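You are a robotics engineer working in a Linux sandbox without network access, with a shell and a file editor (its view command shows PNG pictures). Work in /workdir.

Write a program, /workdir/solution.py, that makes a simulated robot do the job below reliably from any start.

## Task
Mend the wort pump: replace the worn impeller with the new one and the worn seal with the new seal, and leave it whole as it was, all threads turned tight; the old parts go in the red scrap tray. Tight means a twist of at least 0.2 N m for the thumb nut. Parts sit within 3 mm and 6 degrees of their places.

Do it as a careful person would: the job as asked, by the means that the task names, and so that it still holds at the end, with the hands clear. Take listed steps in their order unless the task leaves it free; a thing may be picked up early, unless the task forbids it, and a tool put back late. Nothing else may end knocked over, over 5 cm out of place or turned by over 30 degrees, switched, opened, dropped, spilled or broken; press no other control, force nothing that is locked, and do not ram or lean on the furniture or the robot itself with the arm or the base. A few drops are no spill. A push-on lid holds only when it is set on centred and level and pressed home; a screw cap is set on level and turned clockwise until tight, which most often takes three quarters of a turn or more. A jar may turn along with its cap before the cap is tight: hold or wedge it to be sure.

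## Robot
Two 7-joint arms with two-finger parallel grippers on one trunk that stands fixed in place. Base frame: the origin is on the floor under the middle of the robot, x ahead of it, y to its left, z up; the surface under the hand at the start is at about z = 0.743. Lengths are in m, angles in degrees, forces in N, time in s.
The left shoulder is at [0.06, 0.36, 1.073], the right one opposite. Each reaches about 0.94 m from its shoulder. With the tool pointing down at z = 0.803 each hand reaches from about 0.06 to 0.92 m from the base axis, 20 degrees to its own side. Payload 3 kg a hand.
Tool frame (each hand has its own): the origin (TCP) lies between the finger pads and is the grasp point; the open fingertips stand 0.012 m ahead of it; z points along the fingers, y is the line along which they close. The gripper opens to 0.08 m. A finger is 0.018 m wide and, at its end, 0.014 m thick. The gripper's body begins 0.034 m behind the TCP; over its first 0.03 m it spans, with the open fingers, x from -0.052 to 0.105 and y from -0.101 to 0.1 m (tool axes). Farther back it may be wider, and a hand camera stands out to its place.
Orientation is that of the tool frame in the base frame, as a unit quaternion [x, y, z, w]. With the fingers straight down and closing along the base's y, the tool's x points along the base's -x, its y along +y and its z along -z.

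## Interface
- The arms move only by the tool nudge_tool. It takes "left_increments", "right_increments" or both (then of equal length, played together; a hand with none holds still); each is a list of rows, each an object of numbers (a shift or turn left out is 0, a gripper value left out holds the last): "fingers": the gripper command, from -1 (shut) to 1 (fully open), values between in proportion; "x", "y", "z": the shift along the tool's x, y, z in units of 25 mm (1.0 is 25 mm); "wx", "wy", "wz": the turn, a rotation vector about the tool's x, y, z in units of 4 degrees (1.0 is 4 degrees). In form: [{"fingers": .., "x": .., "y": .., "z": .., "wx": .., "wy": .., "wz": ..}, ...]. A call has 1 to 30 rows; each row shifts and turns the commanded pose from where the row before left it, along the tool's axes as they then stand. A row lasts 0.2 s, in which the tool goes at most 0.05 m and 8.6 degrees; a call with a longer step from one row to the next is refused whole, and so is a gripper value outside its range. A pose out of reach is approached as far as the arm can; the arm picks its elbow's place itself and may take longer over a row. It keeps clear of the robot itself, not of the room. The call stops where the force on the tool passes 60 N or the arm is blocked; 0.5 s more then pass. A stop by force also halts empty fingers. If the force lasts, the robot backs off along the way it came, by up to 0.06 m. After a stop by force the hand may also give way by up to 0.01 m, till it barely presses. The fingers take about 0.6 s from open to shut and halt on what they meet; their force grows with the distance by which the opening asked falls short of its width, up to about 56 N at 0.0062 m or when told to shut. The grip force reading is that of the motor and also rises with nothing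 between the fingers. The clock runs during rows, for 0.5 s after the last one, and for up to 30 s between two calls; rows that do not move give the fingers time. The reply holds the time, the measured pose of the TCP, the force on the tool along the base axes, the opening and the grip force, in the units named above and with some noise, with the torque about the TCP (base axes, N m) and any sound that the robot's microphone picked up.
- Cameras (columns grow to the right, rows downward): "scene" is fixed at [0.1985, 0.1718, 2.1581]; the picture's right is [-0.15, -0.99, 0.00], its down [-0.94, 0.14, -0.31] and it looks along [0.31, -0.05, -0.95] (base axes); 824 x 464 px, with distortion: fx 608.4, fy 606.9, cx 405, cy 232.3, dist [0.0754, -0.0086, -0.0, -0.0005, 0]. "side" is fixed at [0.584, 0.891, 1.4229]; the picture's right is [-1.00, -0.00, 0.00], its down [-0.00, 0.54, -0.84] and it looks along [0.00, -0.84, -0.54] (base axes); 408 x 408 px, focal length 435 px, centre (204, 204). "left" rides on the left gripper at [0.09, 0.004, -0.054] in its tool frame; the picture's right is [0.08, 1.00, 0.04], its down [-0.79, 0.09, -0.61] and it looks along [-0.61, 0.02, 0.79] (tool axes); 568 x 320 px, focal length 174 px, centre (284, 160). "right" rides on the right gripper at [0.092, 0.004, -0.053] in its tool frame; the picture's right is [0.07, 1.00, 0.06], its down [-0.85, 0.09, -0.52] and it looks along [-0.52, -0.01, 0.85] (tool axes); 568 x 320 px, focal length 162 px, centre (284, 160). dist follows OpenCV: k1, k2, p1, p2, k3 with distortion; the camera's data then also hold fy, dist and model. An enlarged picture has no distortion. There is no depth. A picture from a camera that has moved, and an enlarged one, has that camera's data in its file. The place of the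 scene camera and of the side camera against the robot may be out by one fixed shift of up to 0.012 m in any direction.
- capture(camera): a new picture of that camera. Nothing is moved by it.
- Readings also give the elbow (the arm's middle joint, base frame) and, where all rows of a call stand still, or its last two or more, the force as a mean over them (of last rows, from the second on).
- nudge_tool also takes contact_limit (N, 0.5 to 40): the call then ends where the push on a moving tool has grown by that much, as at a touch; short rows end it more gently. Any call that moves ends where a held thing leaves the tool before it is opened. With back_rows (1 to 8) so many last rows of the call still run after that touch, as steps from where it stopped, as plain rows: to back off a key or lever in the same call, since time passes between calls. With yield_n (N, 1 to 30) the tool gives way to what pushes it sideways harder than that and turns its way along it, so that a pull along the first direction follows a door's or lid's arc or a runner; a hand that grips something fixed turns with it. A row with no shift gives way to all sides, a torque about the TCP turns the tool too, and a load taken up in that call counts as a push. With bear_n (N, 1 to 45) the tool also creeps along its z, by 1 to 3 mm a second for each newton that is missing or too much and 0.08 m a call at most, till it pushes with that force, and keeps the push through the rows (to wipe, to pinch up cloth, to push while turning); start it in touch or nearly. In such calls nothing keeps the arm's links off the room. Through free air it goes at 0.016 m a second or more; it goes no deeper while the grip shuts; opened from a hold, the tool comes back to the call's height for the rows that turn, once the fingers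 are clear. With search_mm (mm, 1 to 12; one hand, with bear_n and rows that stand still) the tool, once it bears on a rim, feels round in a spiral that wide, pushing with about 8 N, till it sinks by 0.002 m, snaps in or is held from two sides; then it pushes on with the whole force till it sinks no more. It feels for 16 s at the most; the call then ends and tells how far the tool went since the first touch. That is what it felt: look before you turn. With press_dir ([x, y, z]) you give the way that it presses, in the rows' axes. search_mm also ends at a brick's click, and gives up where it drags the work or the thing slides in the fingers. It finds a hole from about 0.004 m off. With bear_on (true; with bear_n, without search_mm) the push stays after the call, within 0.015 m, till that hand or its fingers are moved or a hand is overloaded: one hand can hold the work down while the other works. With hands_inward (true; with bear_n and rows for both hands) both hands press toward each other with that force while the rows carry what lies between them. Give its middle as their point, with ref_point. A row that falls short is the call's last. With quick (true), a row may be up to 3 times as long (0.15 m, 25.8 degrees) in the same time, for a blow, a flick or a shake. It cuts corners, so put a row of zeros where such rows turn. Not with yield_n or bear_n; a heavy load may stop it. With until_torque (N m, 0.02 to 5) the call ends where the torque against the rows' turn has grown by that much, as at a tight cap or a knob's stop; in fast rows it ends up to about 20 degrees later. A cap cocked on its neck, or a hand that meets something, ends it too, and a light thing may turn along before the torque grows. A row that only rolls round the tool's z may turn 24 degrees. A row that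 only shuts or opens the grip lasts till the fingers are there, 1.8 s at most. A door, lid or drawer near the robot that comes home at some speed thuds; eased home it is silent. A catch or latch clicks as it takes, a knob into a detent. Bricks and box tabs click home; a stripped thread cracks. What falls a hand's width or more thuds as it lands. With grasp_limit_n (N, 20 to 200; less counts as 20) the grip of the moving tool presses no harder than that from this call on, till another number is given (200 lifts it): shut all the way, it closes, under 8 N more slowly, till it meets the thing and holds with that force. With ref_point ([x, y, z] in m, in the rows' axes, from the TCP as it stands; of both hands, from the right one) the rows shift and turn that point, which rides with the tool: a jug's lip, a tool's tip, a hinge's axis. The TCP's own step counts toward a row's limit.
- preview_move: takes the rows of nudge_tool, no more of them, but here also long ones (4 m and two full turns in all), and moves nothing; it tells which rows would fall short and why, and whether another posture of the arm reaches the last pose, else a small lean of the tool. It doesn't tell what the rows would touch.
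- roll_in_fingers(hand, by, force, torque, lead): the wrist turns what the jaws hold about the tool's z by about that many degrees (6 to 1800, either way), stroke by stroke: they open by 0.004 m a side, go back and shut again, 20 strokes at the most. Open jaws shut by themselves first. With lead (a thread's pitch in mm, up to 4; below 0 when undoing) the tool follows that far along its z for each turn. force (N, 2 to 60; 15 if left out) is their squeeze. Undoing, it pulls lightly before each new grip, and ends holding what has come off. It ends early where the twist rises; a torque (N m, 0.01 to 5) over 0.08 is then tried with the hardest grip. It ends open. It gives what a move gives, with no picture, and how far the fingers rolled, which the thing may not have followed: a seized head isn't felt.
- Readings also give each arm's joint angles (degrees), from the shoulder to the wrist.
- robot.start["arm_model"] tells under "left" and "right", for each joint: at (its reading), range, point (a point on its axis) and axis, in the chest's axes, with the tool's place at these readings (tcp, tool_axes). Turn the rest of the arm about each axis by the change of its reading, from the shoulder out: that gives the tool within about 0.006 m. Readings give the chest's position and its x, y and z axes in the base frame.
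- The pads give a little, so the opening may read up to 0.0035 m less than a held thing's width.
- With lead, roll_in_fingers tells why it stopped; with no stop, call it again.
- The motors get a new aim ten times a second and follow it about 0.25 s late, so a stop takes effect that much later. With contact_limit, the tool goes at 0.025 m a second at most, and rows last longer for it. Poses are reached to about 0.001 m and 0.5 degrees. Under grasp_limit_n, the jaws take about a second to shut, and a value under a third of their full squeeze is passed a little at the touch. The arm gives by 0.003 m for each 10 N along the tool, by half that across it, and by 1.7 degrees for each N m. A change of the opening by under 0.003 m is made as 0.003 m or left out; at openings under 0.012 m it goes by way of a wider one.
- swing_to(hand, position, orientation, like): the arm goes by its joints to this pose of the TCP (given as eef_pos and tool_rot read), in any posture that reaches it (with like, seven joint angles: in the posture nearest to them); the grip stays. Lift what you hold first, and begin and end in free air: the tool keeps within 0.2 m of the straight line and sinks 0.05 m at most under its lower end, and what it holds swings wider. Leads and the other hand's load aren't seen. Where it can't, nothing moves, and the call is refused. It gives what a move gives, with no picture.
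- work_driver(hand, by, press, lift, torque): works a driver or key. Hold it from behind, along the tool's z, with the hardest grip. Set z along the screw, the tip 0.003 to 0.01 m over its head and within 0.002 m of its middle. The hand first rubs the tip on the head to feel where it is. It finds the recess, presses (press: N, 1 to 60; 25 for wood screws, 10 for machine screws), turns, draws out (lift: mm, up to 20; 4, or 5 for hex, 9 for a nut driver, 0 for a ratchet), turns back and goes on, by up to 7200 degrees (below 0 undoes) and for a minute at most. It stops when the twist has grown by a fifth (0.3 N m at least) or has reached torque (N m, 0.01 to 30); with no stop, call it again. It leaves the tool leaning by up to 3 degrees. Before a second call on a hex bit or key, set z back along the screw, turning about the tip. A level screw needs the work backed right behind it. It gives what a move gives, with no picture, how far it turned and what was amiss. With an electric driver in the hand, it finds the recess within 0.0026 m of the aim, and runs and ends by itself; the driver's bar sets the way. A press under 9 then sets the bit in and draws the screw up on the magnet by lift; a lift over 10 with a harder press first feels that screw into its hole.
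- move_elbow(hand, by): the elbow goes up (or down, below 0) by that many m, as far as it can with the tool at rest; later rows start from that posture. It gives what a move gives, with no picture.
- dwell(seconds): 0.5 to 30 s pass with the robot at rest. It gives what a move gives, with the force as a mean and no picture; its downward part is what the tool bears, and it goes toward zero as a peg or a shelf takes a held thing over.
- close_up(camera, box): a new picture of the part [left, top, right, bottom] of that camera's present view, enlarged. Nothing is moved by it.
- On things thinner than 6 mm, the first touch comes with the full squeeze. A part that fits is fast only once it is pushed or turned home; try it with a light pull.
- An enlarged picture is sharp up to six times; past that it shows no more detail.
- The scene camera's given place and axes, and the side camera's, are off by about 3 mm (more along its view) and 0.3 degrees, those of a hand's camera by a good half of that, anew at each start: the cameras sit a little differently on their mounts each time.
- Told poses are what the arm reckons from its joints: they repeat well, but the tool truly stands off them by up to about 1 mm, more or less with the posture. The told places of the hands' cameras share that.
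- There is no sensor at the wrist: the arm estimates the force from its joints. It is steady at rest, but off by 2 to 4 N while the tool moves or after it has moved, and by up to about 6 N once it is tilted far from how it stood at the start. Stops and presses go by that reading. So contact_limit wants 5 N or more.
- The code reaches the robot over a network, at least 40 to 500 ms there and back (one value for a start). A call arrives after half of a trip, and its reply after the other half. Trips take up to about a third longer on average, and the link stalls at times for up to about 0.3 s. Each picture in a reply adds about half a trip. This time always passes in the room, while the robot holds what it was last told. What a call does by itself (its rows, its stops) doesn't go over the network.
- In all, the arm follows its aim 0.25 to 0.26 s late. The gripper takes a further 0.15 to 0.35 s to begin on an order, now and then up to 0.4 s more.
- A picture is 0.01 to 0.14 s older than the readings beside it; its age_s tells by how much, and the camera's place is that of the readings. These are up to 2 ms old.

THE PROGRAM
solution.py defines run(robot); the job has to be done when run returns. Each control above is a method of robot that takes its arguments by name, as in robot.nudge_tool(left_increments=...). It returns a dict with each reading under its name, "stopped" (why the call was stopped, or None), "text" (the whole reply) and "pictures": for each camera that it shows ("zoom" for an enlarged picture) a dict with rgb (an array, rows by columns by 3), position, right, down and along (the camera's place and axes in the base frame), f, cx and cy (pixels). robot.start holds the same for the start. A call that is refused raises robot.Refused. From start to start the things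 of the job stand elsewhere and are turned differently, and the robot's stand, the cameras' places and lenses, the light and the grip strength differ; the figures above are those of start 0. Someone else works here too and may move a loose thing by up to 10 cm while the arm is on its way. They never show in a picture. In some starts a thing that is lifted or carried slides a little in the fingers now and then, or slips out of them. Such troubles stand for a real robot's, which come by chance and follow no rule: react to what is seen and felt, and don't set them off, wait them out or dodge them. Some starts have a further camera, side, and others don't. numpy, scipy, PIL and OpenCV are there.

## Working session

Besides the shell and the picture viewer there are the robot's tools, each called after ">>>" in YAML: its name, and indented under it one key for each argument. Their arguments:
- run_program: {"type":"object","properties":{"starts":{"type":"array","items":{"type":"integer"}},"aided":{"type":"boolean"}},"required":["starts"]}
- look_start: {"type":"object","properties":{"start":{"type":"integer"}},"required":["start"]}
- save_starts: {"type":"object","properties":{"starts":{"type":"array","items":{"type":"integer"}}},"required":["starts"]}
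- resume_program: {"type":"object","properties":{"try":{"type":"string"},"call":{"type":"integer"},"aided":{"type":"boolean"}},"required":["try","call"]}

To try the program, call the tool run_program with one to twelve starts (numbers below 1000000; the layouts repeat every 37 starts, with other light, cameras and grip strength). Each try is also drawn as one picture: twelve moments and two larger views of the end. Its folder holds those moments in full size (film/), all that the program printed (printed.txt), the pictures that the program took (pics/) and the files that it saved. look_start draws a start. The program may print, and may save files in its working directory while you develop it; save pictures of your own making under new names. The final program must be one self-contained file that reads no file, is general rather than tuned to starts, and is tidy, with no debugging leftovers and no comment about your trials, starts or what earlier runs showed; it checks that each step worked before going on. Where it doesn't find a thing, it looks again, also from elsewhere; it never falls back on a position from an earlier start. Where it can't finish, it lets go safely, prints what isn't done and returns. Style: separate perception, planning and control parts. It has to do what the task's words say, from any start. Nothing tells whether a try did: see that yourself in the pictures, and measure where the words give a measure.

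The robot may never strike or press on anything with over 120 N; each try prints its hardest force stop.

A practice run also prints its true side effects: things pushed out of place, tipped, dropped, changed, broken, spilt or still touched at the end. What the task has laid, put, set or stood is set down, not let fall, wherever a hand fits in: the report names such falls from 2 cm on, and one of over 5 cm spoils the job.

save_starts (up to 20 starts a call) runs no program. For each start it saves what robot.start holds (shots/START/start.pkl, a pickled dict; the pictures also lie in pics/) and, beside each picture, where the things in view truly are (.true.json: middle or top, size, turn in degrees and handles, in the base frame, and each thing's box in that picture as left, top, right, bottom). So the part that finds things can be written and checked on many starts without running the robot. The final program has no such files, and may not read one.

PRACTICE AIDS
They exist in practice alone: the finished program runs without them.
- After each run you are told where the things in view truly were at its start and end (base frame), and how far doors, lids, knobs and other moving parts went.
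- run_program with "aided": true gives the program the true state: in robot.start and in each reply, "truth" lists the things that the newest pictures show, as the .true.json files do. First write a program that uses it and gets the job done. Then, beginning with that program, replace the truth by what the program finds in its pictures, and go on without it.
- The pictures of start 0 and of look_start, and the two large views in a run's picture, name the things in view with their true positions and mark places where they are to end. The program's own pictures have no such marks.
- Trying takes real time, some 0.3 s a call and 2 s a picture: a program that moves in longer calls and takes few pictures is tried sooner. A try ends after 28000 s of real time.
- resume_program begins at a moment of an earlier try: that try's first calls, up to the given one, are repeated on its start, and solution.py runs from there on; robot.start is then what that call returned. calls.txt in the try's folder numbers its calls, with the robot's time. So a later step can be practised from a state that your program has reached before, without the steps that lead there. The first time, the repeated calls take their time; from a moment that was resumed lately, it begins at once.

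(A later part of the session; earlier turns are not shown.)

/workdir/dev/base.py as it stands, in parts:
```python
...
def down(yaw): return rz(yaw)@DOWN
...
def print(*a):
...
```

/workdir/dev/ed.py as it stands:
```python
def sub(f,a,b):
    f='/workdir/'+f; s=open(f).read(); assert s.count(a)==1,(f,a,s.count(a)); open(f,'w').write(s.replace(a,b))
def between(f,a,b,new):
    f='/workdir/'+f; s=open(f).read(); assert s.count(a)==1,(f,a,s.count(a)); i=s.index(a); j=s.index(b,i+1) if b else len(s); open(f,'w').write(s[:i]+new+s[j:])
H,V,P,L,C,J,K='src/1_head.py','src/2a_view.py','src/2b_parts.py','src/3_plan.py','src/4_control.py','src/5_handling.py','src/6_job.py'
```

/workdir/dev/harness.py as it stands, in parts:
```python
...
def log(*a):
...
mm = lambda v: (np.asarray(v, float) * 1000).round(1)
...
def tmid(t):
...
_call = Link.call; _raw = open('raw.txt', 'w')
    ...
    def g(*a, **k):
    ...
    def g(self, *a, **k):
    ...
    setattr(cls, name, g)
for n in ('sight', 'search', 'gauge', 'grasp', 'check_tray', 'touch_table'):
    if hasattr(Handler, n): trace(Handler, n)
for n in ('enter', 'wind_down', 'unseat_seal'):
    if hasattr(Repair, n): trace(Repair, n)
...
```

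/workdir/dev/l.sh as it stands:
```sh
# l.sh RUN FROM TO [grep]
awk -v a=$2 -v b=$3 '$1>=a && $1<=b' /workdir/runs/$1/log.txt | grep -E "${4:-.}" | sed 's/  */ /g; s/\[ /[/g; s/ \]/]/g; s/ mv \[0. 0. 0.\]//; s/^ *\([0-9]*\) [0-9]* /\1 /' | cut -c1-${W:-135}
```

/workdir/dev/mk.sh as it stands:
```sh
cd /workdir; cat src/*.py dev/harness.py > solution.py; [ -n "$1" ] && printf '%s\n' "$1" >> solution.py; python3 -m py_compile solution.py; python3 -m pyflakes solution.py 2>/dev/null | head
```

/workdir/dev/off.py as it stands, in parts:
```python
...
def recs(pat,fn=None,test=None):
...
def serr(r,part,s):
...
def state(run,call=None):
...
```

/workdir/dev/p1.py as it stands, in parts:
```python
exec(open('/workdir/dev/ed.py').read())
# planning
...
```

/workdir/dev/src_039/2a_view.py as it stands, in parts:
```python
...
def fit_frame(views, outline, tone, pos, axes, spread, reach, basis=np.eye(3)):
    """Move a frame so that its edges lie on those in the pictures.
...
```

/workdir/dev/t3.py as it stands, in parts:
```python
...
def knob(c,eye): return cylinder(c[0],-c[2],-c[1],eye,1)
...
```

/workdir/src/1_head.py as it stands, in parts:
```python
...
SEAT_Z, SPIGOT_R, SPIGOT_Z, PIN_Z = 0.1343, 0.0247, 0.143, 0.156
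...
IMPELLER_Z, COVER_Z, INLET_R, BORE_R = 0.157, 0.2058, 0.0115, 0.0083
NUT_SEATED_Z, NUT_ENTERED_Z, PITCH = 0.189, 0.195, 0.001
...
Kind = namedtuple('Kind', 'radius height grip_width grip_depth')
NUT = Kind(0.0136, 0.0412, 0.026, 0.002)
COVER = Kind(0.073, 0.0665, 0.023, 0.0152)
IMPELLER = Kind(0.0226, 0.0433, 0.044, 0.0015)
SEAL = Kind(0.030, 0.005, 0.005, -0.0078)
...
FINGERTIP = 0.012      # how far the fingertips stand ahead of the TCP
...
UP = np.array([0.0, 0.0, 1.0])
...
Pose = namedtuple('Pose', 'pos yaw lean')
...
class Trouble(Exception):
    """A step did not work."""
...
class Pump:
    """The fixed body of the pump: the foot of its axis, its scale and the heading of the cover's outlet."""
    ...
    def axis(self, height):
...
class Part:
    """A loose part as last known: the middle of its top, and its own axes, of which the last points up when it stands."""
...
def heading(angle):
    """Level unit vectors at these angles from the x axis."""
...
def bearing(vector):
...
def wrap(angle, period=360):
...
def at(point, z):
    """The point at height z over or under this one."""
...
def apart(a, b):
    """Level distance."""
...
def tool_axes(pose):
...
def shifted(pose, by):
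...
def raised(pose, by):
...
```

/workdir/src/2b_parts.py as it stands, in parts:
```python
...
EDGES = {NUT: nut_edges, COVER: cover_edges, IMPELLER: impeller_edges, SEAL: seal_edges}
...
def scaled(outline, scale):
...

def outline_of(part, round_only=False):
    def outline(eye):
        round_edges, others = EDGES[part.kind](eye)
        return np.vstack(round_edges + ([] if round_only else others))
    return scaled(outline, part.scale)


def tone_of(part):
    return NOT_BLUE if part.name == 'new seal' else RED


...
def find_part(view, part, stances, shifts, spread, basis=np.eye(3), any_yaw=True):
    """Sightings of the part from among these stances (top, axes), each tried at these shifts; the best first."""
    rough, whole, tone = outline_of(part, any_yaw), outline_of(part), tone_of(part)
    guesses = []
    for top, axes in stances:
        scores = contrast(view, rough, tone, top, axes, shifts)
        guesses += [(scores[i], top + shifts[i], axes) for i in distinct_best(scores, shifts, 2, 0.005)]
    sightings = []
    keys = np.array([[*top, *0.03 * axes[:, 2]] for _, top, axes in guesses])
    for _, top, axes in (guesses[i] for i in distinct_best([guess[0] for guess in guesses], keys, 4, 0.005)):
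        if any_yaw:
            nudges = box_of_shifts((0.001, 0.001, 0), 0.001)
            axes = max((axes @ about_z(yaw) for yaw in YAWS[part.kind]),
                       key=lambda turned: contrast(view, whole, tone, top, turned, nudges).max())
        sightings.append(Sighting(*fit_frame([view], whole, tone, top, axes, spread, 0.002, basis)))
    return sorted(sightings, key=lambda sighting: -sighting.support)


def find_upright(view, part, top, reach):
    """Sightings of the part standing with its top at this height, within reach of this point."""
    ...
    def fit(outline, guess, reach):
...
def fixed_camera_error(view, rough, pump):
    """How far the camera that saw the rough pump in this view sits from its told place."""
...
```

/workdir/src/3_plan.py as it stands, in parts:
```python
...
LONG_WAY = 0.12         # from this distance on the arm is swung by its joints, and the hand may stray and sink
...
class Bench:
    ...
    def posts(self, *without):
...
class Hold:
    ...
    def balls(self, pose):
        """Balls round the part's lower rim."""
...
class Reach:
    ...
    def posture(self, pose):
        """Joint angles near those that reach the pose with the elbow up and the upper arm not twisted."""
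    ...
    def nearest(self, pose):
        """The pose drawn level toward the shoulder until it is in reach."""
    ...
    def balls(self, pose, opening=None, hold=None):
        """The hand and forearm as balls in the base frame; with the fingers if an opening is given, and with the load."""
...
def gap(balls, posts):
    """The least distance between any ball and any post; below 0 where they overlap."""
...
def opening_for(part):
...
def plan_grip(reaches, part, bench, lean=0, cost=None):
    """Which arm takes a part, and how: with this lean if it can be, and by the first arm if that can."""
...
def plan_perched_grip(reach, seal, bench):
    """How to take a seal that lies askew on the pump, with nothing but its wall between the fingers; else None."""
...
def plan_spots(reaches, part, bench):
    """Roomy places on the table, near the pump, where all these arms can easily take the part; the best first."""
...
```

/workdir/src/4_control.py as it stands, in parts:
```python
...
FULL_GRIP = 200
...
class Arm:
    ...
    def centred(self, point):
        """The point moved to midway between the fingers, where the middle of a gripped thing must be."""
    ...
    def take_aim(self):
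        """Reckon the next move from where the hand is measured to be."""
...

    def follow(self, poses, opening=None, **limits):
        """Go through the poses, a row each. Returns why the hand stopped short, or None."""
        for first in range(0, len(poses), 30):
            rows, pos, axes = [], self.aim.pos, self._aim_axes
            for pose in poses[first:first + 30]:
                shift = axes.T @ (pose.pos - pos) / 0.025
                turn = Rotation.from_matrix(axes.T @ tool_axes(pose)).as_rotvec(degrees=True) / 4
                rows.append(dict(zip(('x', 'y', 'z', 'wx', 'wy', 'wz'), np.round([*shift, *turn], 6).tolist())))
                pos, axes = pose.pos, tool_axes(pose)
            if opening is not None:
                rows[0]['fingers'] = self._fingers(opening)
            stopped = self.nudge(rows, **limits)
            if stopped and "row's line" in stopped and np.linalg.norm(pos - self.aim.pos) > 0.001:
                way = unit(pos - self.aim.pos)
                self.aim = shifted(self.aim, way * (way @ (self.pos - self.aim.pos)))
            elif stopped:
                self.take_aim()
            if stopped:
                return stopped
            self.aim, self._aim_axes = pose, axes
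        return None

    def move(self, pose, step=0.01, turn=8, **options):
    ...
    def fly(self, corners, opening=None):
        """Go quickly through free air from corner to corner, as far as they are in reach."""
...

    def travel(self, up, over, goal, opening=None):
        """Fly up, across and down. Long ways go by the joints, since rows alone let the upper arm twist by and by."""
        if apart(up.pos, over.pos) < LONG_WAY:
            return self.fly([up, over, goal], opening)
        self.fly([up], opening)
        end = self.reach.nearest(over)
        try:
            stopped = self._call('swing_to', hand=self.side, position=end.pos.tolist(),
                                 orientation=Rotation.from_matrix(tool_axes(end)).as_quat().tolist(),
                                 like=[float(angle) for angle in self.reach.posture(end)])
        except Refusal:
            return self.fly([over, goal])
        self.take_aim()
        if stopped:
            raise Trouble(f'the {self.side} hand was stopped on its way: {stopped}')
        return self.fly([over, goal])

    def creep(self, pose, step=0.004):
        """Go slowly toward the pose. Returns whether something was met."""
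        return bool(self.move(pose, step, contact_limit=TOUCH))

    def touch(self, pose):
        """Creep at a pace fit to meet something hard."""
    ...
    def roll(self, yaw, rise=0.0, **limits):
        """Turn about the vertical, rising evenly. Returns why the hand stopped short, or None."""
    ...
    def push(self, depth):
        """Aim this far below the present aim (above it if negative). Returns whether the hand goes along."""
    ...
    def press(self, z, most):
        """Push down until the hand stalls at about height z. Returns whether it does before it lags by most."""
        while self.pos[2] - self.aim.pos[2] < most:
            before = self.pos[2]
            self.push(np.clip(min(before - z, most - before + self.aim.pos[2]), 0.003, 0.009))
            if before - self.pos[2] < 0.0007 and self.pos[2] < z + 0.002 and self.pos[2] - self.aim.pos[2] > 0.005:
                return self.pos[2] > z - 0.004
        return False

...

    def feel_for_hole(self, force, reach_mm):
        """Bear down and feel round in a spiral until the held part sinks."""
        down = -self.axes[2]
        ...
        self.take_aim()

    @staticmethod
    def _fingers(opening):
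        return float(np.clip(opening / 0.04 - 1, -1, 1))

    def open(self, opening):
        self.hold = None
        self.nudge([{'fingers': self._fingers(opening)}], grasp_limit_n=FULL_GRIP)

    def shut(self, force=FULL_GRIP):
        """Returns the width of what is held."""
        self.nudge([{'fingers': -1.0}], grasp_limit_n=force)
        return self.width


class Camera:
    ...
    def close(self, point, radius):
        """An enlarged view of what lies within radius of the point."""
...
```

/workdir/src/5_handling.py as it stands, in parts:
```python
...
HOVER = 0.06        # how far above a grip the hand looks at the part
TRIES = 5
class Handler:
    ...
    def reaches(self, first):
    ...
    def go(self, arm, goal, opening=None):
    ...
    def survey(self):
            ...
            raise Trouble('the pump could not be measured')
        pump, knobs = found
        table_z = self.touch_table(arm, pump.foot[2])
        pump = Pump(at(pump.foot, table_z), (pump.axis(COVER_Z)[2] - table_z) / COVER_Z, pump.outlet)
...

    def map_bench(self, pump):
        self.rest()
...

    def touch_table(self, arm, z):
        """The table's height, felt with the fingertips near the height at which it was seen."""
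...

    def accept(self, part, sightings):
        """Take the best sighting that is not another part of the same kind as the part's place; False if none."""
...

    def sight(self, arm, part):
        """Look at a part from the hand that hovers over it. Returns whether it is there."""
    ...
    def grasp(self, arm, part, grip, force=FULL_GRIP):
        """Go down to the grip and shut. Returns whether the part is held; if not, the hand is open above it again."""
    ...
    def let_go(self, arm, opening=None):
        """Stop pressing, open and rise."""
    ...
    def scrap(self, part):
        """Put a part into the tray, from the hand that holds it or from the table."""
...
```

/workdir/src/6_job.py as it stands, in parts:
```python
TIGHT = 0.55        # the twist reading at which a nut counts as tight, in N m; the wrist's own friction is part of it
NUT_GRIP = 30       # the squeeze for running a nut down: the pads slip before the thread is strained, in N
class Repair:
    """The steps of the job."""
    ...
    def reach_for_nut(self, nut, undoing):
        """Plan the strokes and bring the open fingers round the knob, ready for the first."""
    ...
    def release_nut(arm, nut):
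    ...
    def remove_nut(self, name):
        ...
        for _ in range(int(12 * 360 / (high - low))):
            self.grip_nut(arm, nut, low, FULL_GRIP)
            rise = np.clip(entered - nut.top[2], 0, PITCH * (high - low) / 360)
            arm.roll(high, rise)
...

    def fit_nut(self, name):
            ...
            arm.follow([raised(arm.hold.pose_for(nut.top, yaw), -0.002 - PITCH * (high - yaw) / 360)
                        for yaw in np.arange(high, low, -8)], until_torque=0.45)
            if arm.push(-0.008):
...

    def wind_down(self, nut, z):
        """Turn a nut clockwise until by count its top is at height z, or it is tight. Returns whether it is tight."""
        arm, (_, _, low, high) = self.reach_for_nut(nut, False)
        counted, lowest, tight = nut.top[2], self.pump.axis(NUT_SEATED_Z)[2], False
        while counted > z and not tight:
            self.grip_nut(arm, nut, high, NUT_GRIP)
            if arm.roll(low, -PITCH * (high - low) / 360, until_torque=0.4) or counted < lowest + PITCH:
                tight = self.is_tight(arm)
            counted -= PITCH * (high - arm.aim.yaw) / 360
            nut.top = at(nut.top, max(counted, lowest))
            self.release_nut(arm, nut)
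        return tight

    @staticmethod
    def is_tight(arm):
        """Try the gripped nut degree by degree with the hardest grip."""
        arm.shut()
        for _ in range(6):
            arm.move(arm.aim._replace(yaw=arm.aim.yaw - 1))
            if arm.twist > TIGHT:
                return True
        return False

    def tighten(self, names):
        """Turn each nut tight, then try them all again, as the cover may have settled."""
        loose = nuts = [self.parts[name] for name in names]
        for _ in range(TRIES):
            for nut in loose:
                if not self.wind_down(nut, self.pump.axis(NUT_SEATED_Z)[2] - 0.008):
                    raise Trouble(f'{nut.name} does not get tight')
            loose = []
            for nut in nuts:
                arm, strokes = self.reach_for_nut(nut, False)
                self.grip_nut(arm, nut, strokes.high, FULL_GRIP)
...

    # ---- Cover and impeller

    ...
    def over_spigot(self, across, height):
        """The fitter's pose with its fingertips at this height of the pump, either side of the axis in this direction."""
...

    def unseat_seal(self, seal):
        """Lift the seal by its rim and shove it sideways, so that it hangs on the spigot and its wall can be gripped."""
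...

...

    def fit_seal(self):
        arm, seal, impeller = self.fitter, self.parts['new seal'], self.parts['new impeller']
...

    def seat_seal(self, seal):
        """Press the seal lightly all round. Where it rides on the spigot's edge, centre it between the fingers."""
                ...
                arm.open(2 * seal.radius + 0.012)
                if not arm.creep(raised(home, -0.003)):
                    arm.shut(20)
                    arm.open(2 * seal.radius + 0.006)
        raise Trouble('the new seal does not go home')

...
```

>>> resume_program:
  try: "040_start23"
  call: 389
  aided: true

```text
start 23: the program ran to its end; ended at 936 s after 84 calls; force stops 0; side effects: the hand isn't clear of pump seal; picture: runs/043_start23/film.png
truly, at the start (base frame, m): new impeller middle [0.706, 0.177, 0.77], turned 100.0 degrees; new seal middle [0.694, 0.303, 0.767], turned -31.0 degrees; pump cover middle [0.72, 0.054, 0.908], turned -92.0 degrees; thumb nut middle [0.762, 0.038, 0.904], turned -92.0 degrees; thumb nut middle [0.722, 0.107, 0.905], turned -60.0 degrees; thumb nut middle [0.677, 0.041, 0.905], turned 74.0 degrees; scrap tray top [0.699, -0.213, 0.753], turned -82.0 degrees; red scrap tray middle [0.699, -0.213, 0.764], turned -82.0 degrees; seal rest middle [0.694, 0.304, 0.757], turned -115.0 degrees
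truly, at the end (base frame, m): new impeller middle [0.72, 0.059, 0.874], turned 163.0 degrees; new seal middle [0.72, 0.061, 0.882], turned -41.0 degrees; pump cover middle [0.485, 0.3, 0.78], turned -91.0 degrees; thumb nut middle [0.575, -0.069, 0.769], turned 88.0 degrees; thumb nut middle [0.531, 0.02, 0.769], turned -164.0 degrees; thumb nut middle [0.56, 0.169, 0.769], turned 58.0 degrees; worn impeller middle [0.71, -0.219, 0.773], turned -141.0 degrees; worn seal middle [0.655, -0.22, 0.756], turned -93.0 degrees; scrap tray top [0.699, -0.213, 0.753], turned -82.0 degrees; seal rest middle [0.694, 0.304, 0.757], turned -115.0 degrees; leaflet middle [1.013, -0.042, 0.89], turned -103.0 degrees; red scrap tray middle [0.699, -0.213, 0.764], turned -82.0 degrees
The pump is mended.
```

```bash
cd /workdir && W=220 sh dev/l.sh 043_start23 0 9999
```

```text
371 ===== fit the new seal
375 grip [0.9 0.3 7.] [1.7 0.1 1.4] 0.0537 [0.5 0.6 6.5] 3
377 felt [-0.2 -0. 1.6] [0.5 -1. -0.7] 0.0537 [-0.5 0.6 1.5] 5
379 open [-0.2 -0. 1.6] [0.2 -1. -0.7] 0.0629 [-0.5 0.6 1.5] 5
385 reset [0.2 -1.7 11.2] [0.6 -0.9 -0.2] 0.0629 [0.5 -1.4 5.5] 8
389 grip [0.6 1.3 7.6] [-3.2 2.2 3.4] 0.047 [0.5 -2.4 5.5] 9
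391 felt [0.4 1.4 6.5] [0.5 -11.1 8.6] 0.047 [1.5 -2.4 5.5] 9
393 open [0.4 1.2 6.2] [0.9 -0.6 -0.5] 0.0629 [1.5 -2.4 5.5] 10
399 reset [3.5 2.1 -1.5] [0.2 -1.3 -0.8] 0.0626 [-0.5 -0.4 5.5] 11
403 grip [0.8 1.9 8.2] [1. 2.6 3.] 0.0462 [0.5 -2.4 5.5] 12
405 felt [2.3 0.8 8.1] [2.1 -3.6 6.2] 0.0448 [-0.5 -2.4 6.5] 8
407 open [2.3 0.9 7.9] [0.7 -2.3 -0.9] 0.0629 [-0.5 -2.4 6.5] 8
413 reset [0.4 2.5 6.6] [0.7 -0.5 -0.2] 0.0629 [0.5 1.6 5.5] 8
417 grip [-0.3 -1.6 6.8] [0.1 -0.3 0.2] 0.0543 [-0.5 0.6 5.5] 8
419 felt [-0. -2.9 1.8] [0.4 -1.5 -0.6] 0.0543 [0.5 -0.4 0.5] 3
421 open [0.1 -2.9 1.8] [0.3 -1.4 -0.6] 0.0632 [0.5 -0.4 0.5] 3
427 reset [0.8 -1.4 10.4] [1.4 -0.3 -0.5] 0.0632 [0.5 -1.4 5.5] 9
431 grip [0.1 1.1 7.4] [5.1 -2.2 -0.9] 0.0475 [0.5 -2.4 5.5] 9
433 felt [1.2 1.6 6.3] [-7.4 3.7 9.4] 0.0473 [0.5 -2.4 5.5] 10
435 open [1.2 1.6 6.3] [0.8 -0.7 -0.9] 0.0632 [0.5 -2.4 5.5] 10
441 reset [0.5 1.1 5.9] [1.5 -0.5 1.4] 0.0629 [-0.5 1.6 7.5] 5
445 grip [1.9 -0.2 6.9] [2.2 -0.4 -1.3] 0.054 [-0.5 1.6 7.5] 4
447 felt [2. -0.5 6.1] [2.9 -1. -0.5] 0.054 [-0.5 0.6 6.5] 4
449 open [2. -0.5 6.1] [1.8 -0.1 -0.5] 0.0629 [-0.5 0.6 6.5] 4
455 reset [-0.1 2. 11.] [2.9 -0.3 -1.1] 0.0629 [-0.5 1.6 6.5] 8
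```

```bash
cd /workdir && cat > dev/p2.py <<'E'
exec(open('/workdir/dev/ed.py').read())
sub(H,'IMPELLER = Kind(0.0226, 0.0433, 0.044, 0.0015)','IMPELLER = Kind(0.0226, 0.0433, 0.044, -0.001)')
# control
sub(C,'''    def follow(self, poses, opening=None, **limits):
        """Go through the poses, a row each. Returns why the hand stopped short, or None."""
''','''    def follow(self, poses, opening=None, **limits):
        """Go through the poses, a row each, with the fingers going to this opening. Returns why it stopped short, or None."""
''')
between(C,'    def travel(self','    def creep(','''    def travel(self, up, over, goal, opening=None):
        """Fly up, across and down. Long ways go by the joints, since rows alone let the upper arm twist by and by."""
        if up.pos[2] > self.aim.pos[2] + 0.001:
            self.fly([up])
        if apart(up.pos, over.pos) > LONG_WAY:
            self._swing(self.reach.nearest(over))
        self.fly([over, goal], opening)

    def _swing(self, pose):
        """Go to the pose by the joints, if the robot finds a way."""
        try:
            stopped = self._call('swing_to', hand=self.side, position=pose.pos.tolist(),
                                 orientation=Rotation.from_matrix(tool_axes(pose)).as_quat().tolist(),
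                                 like=[float(angle) for angle in self.reach.posture(pose)])
        except Refusal:
            return
        self.take_aim()
        if stopped:
            raise Trouble(f'the {self.side} hand was stopped on its way: {stopped}')

''')
sub(C,'return self.pos[2] > z - 0.004','return self.pos[2] > z - 0.0025')
sub(C,'''    def feel_for_hole(self''','''    def stir(self, depth, radius):
        """Aim this much lower and circle in a widening spiral, so that what the fingers hold slips onto its seat."""
        middle = raised(self.aim, -depth)
        self.follow([shifted(middle, share * radius * heading(1080 * share)) for share in np.linspace(0.15, 1, 24)] + [middle])

    def feel_for_hole(self''')
# perception
between(P,'def outline_of','def tone_of','''def outline_of(part, round_only=False):
    """In the pump, the impeller's shank is out of sight."""
    def outline(eye):
        round_edges, others = EDGES[part.kind](eye)
        edges = np.vstack(round_edges + ([] if round_only else others))
        return edges[edges[:, 0, 2] > -0.0116] if part.kind is IMPELLER and part.fitted else edges
    return scaled(outline, part.scale)


''')
sub(P,'''    """Sightings of the part from among these stances (top, axes), each tried at these shifts; the best first."""
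    rough, whole, tone = outline_of(part, any_yaw), outline_of(part), tone_of(part)
''','''    """Sightings of the part from among these stances (top, axes), each tried at these shifts; the best first.

    Worn vanes still tell the yaw, but are not in shape enough for the fine fit.
    """
    rough, whole, fine = (outline_of(part, round_only) for round_only in (any_yaw, False, part.name == 'worn impeller'))
    tone = tone_of(part)
''')
sub(P,'fit_frame([view], whole, tone, top, axes, spread, 0.002, basis)','fit_frame([view], fine, tone, top, axes, spread, 0.002, basis)')
# handling
between(J,'        pump, knobs = found\n','    def map_bench','''        seen, knobs = found
        top_z = self.feel_height(arm, [seen.axis(COVER_Z)])
        spots = plan_spots([arm.reach], Part('fingers', NUT, 1), self.bench)
        table_z = self.feel_height(arm, [at(spot, seen.foot[2]) for spot in spots])
        pump = Pump(at(seen.foot, table_z), (top_z - table_z) / COVER_Z, seen.outlet)
        self.scene.error = self.scene.error + fixed_camera_error(view, rough, pump)
        self.map_bench(pump)
        return knobs + pump.axis(COVER_Z) - seen.axis(COVER_Z)

''')
between(J,'    def touch_table','    def accept','''    def feel_height(self, arm, points):
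        """The height of a surface, felt with the fingertips at one of these points where it was seen."""
        for point in points:
            pose = Pose(point + FINGERTIP * UP, bearing(point - arm.reach.shoulder), 0.0)
            self.go(arm, raised(pose, 0.04), 0.012)
            if not arm.creep(raised(pose, 0.008)):
                arm.touch(raised(pose, -0.012))
            if not arm.push(0.004) and abs(arm.pos[2] - pose.pos[2]) < 0.008:
                return arm.pos[2] - FINGERTIP
        raise Trouble('nothing was felt where a surface was seen')

''')
sub('dev/harness.py',"'touch_table'","'feel_height'")
sub('dev/harness.py',"'unseat_seal'","'lift_seal', 'shove_seal', 'is_tight', 'seat_seal'")
# nuts
sub(K,"TIGHT = 0.55        # the twist reading at which a nut counts as tight, in N m; the wrist's own friction is part of it",
      "TIGHT = 0.55        # the twist that a tight nut must bear, in N m: well above what is asked, since the reading is rough")
between(K,'    @staticmethod\n    def grip_nut','    @staticmethod\n    def release_nut','''    @staticmethod
    def surround_nut(arm, nut, yaw):
        """Turn the open fingers back to this yaw and lower them round the knob."""
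        if arm.aim.yaw != yaw:
            arm.roll(yaw)
        arm.move(arm.aim._replace(pos=nut.top - nut.grip_depth * UP))

    @staticmethod
    def grip_nut(arm, nut, force):
        if abs(arm.shut(force) - nut.grip_width) > 0.003:
            raise Trouble(f'{nut.name} is not between the fingers')
        nut.top = arm.centred(nut.top)

''')
sub(K,'''            self.grip_nut(arm, nut, low, FULL_GRIP)
''','''            self.surround_nut(arm, nut, low)
            self.grip_nut(arm, nut, FULL_GRIP)
''')
sub(K,'''                        for yaw in np.arange(high, low, -8)], until_torque=0.45)''','''                        for yaw in np.arange(high, low, -8)], until_torque=1.0)''')
between(K,'    def wind_down','    # ---- Cover and impeller','''    def wind_down(self, nut, z):
        """Turn a nut clockwise until by count its top is at height z, or it is tight. Returns whether it is tight."""
        arm, (_, _, low, high) = self.reach_for_nut(nut, False)
        counted, lowest, tight = nut.top[2], self.pump.axis(NUT_SEATED_Z)[2], False
        while counted > z and not tight:
            self.surround_nut(arm, nut, high)
            tight = counted < lowest and self.is_tight(arm, nut)
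            if not tight:
                self.grip_nut(arm, nut, NUT_GRIP)
                arm.roll(low, -PITCH * (high - low) / 360)
                counted -= PITCH * (high - low) / 360
                nut.top = at(nut.top, max(counted, lowest))
            self.release_nut(arm, nut)
        return tight

    def is_tight(self, arm, nut):
        """Turn degree by degree, first with open fingers to learn the wrist's own friction, then with the hardest grip."""
        def twists(count):
            for _ in range(count):
                arm.move(arm.aim._replace(yaw=arm.aim.yaw - 1))
                yield arm.twist

        idle = np.mean(list(twists(5))[1:])
        self.grip_nut(arm, nut, FULL_GRIP)
        return any(twist > idle + TIGHT for twist in twists(6))

    def tighten(self, names):
        """Turn the nuts tight, twice round, as the cover may settle."""
        for name in 2 * names:
            if not self.wind_down(self.parts[name], self.pump.axis(NUT_SEATED_Z)[2] - 0.006):
                raise Trouble(f'{name} does not get tight')

''')
# seals
between(K,'    def unseat_seal','    def fit_seal','''    def lift_seal(self, seal):
        """Lift a seal off the spigot by its rim and leave it on top, off centre."""
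        arm, across = self.fitter, self.pump.outlet + 22
        grip = self.over_spigot(across, SEAT_Z + 0.001)
        self.hands.go(arm, raised(grip, 0.04), 2 * seal.radius + 0.009)
        if not arm.creep(grip) and abs(arm.shut(30) - 2 * seal.radius) < 0.004:
            arm.move(raised(arm.aim, 0.0105 * seal.scale), step=0.005)
            arm.move(shifted(arm.aim, 0.008 * heading(across)), step=0.005)
        self.hands.let_go(arm, 2 * seal.radius + 0.006)

    def shove_seal(self, seal):
        """Push a seal that hangs on the spigot farther off centre, until there is room for a finger inside its high side."""
        arm, way = self.fitter, bearing(seal.top - self.pump.foot)
        pose = self.over_spigot(way + 90, SPIGOT_Z + 0.002)
        start, end = (shifted(pose, (offset - seal.radius - 0.009) * heading(way))
                      for offset in (apart(seal.top, self.pump.foot) - 0.003, 0.0195 * seal.scale))
        self.hands.go(arm, raised(start, 0.03), 0.0)
        if not arm.creep(start):
            arm.creep(end, 0.003)
            arm.move(shifted(arm.aim, -0.002 * heading(way)))
        self.hands.go(arm, raised(pose, HOVER), 0.08)

    def pick_seal_off(self, seal):
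        """Take a seal off the pump by its wall."""
        arm = self.fitter
        for _ in range(2 * TRIES):
            grip = plan_perched_grip(arm.reach, seal, self.bench)
            if grip:
                self.hands.go(arm, raised(grip, HOVER), opening_for(seal))
                if self.hands.grasp(arm, seal, grip):
                    seal.fitted = False
                    if not arm.creep(raised(arm.aim, 0.04)):
                        return
                    seal.fitted = True
                    self.hands.let_go(arm)
            elif 0.005 < apart(seal.top, self.pump.foot):
                self.shove_seal(seal)
            else:
                self.lift_seal(seal)
            if not self.hands.sight(arm, seal):
                raise Trouble(f'the {seal.name} was not seen')
        raise Trouble(f'the {seal.name} does not come off')

    def scrap_seal(self):
        worn = self.parts['worn seal']
        if worn.fitted:
            self.pick_seal_off(worn)
        self.hands.scrap(worn)

''')
sub(K,'''                if not arm.creep(raised(home, -0.003)):
                    arm.shut(20)
                    arm.open(2 * seal.radius + 0.006)
''','''                if not arm.creep(raised(home, -0.002)) and abs(arm.shut(20) - 2 * seal.radius) < 0.004:
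                    arm.stir(0.003, 0.0015)
                arm.open(2 * seal.radius + 0.008)
''')
E
python3 dev/p2.py && cat > dev/x1.py <<'E'
RESUME=('040_start23',371,'fit the new seal'); UNTIL='fit the new seal'
def x(self):
    arm,seal=self.fitter,self.parts['new seal']; arm.take_aim(); foot=self.pump.foot.copy()
    def tr(tag):
        self.hands.cameras[arm.side].close(self.pump.axis(SPIGOT_Z),0.045); t=TRUTH['new seal'][0]
        log(tag, mm(tmid(t)-self.pump.axis(SEAT_Z+0.0025)), t['tilt'])
    for i,err in enumerate(((0,0,0),(1.2,0,0),(0,1.2,0),(-1,-1,0),(-1,1.2,0),(1.2,-1,0))):
        self.pump.foot=foot+np.array(err)/1000
        try: self.seat_seal(seal)
        except Trouble as t: log('TROUBLE',t)
        self.pump.foot=foot; tr('done')
        low=self.over_spigot(self.pump.outlet+90,SEAT_Z); self.hands.go(arm,raised(low,0.03),2*seal.radius+0.008); arm.creep(low); arm.shut(20); arm.move(raised(low,0.011+0.004*(i%2)),step=0.005)
        arm.move(shifted(arm.aim,0.002*heading(i*70.0))); arm.open(2*seal.radius+0.008); tr('reset')
Repair.fit_seal=x
E
sh dev/mk.sh "$(cat dev/x1.py)"; cat > dev/f2.py <<'E'
exec(open('/workdir/dev/off.py').read())
done=set()
def test(r):
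    if r['name']!='worn impeller' or r['run'] in done: return False
    done.add(r['run']); return True
for r in recs('040*',['find_upright'],test):
    v,part=r['args'][:2]; s=find_upright(*r['args'])[0]; e,t=serr(r,part,s)
    run=r['run'].split('/')[-1]; call=max(c for c in [int(f.split('_')[-1][:-4]) for f in glob.glob(r['run']+'/state_*')] if c<r['call'])
    o=state(run,call); p=o.parts['worn impeller']; p.top,p.axes=s.top,s.axes; p.grip_depth=-0.001
    try: reach,g=plan_grip(o.hands.reaches(o.fitter),p,o.bench); out=(reach.side,round(g.yaw),g.lean,round(gap(reach.balls(g,opening_for(p)),o.bench.posts(p)),4))
    except Trouble as t2: out=t2
    print(r['id'],round(s.support,2),e,round(wrap(bearing(s.axes[:,0])-t['yaw']-23,60),1),o.fitter.side,out)
E
python3 dev/f2.py
```

```text
040s1/269 0.81 [ 0.1  0.3 -0.1] 1.0 left ('left', -38, 0, 0.0053)
040s13/240 0.82 [-0.3  1.1  0.9] 12.3 left ('left', -84, 0, 0.0061)
040s14/275 0.73 [ 0.1  1.4 -1.5] -1.0 right ('right', 70, 0, 0.0057)
040s16/265 0.82 [ 0.1  0.5 -0. ] -2.0 left ('left', -38, 0, 0.0056)
040s17/332 0.71 [ 0.2  0.7 -1.1] -7.0 left ('left', -58, 0, 0.0058)
040s18/266 0.82 [ 0.5  0.8 -0.2] 1.0 left ('left', -30, 0, 0.0053)
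040s19/234 0.82 [-1.2  1.  -1.3] 5.0 left ('left', -82, 0, 0.0051)
040s20/243 0.81 [-0.3 -0.4 -0.6] 2.9 left ('left', -94, 0, 0.0048)
040s22/255 0.86 [-0.2  0.2  0.1] 4.0 left ('left', -90, 0, 0.0053)
040s23/227 0.79 [-0.1  0.3  0.1] 1.0 left ('left', -38, 0, 0.005)
040s24/311 0.82 [ 0.6 -0.1  1.1] -0.9 left ('left', -25, 0, 0.0052)
040s7/262 0.79 [-0.8  1.  -1.1] -0.0 left ('left', -22, 0, 0.006)
```

>>> resume_program:
  try: "040_start23"
  call: 389
  aided: true

```text
start 23: the program ran to its end; ended at 1852 s after 518 calls; force stops 0; side effects: the hand isn't clear of pump seal; picture: runs/044_start23/film.png
truly, at the start (base frame, m): new impeller middle [0.706, 0.177, 0.77], turned 100.0 degrees; new seal middle [0.694, 0.303, 0.767], turned -31.0 degrees; pump cover middle [0.72, 0.054, 0.908], turned -92.0 degrees; thumb nut middle [0.762, 0.038, 0.904], turned -92.0 degrees; thumb nut middle [0.722, 0.107, 0.905], turned -60.0 degrees; thumb nut middle [0.677, 0.041, 0.905], turned 74.0 degrees; scrap tray top [0.699, -0.213, 0.753], turned -82.0 degrees; red scrap tray middle [0.699, -0.213, 0.764], turned -82.0 degrees; seal rest middle [0.694, 0.304, 0.757], turned -115.0 degrees
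truly, at the end (base frame, m): new impeller middle [0.72, 0.059, 0.874], turned 150.0 degrees; new seal middle [0.721, 0.059, 0.881], turned -45.0 degrees; pump cover middle [0.485, 0.3, 0.78], turned -91.0 degrees; thumb nut middle [0.575, -0.069, 0.769], turned 88.0 degrees; thumb nut middle [0.531, 0.02, 0.769], turned -164.0 degrees; thumb nut middle [0.56, 0.169, 0.769], turned 58.0 degrees; worn impeller middle [0.71, -0.219, 0.773], turned -141.0 degrees; worn seal middle [0.655, -0.22, 0.756], turned -93.0 degrees; scrap tray top [0.699, -0.213, 0.753], turned -82.0 degrees; seal rest middle [0.694, 0.304, 0.757], turned -115.0 degrees; leaflet middle [1.013, -0.042, 0.89], turned -103.0 degrees; red scrap tray middle [0.699, -0.213, 0.764], turned -82.0 degrees
The pump is mended.
```

```bash
cd /workdir && sh dev/l.sh 044_start23 0 9999 "done|reset|TRO|TEXT|CRA"
```

```text
443 done [-0.5 -0.4 -0.5] 0
451 reset [1.5 -0.4 5.5] 9
583 TROUBLE the new seal does not go home
584 done [0.5 -0.4 3.5] 8
592 reset [1.5 -0.4 5.5] 7
677 done [0.5 0.6 -0.5] 0
685 reset [-1.5 1.6 5.5] 9
714 done [0.5 -0.4 -0.5] 0
722 reset [-0.5 -0.4 5.5] 5
740 done [-0.5 -0.4 -0.5] 0
748 reset [0.5 -1.4 5.5] 7
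880 TROUBLE the new seal does not go home
881 done [1.5 -1.4 5.5] 8
889 reset [0.5 -0.4 5.5] 11
```

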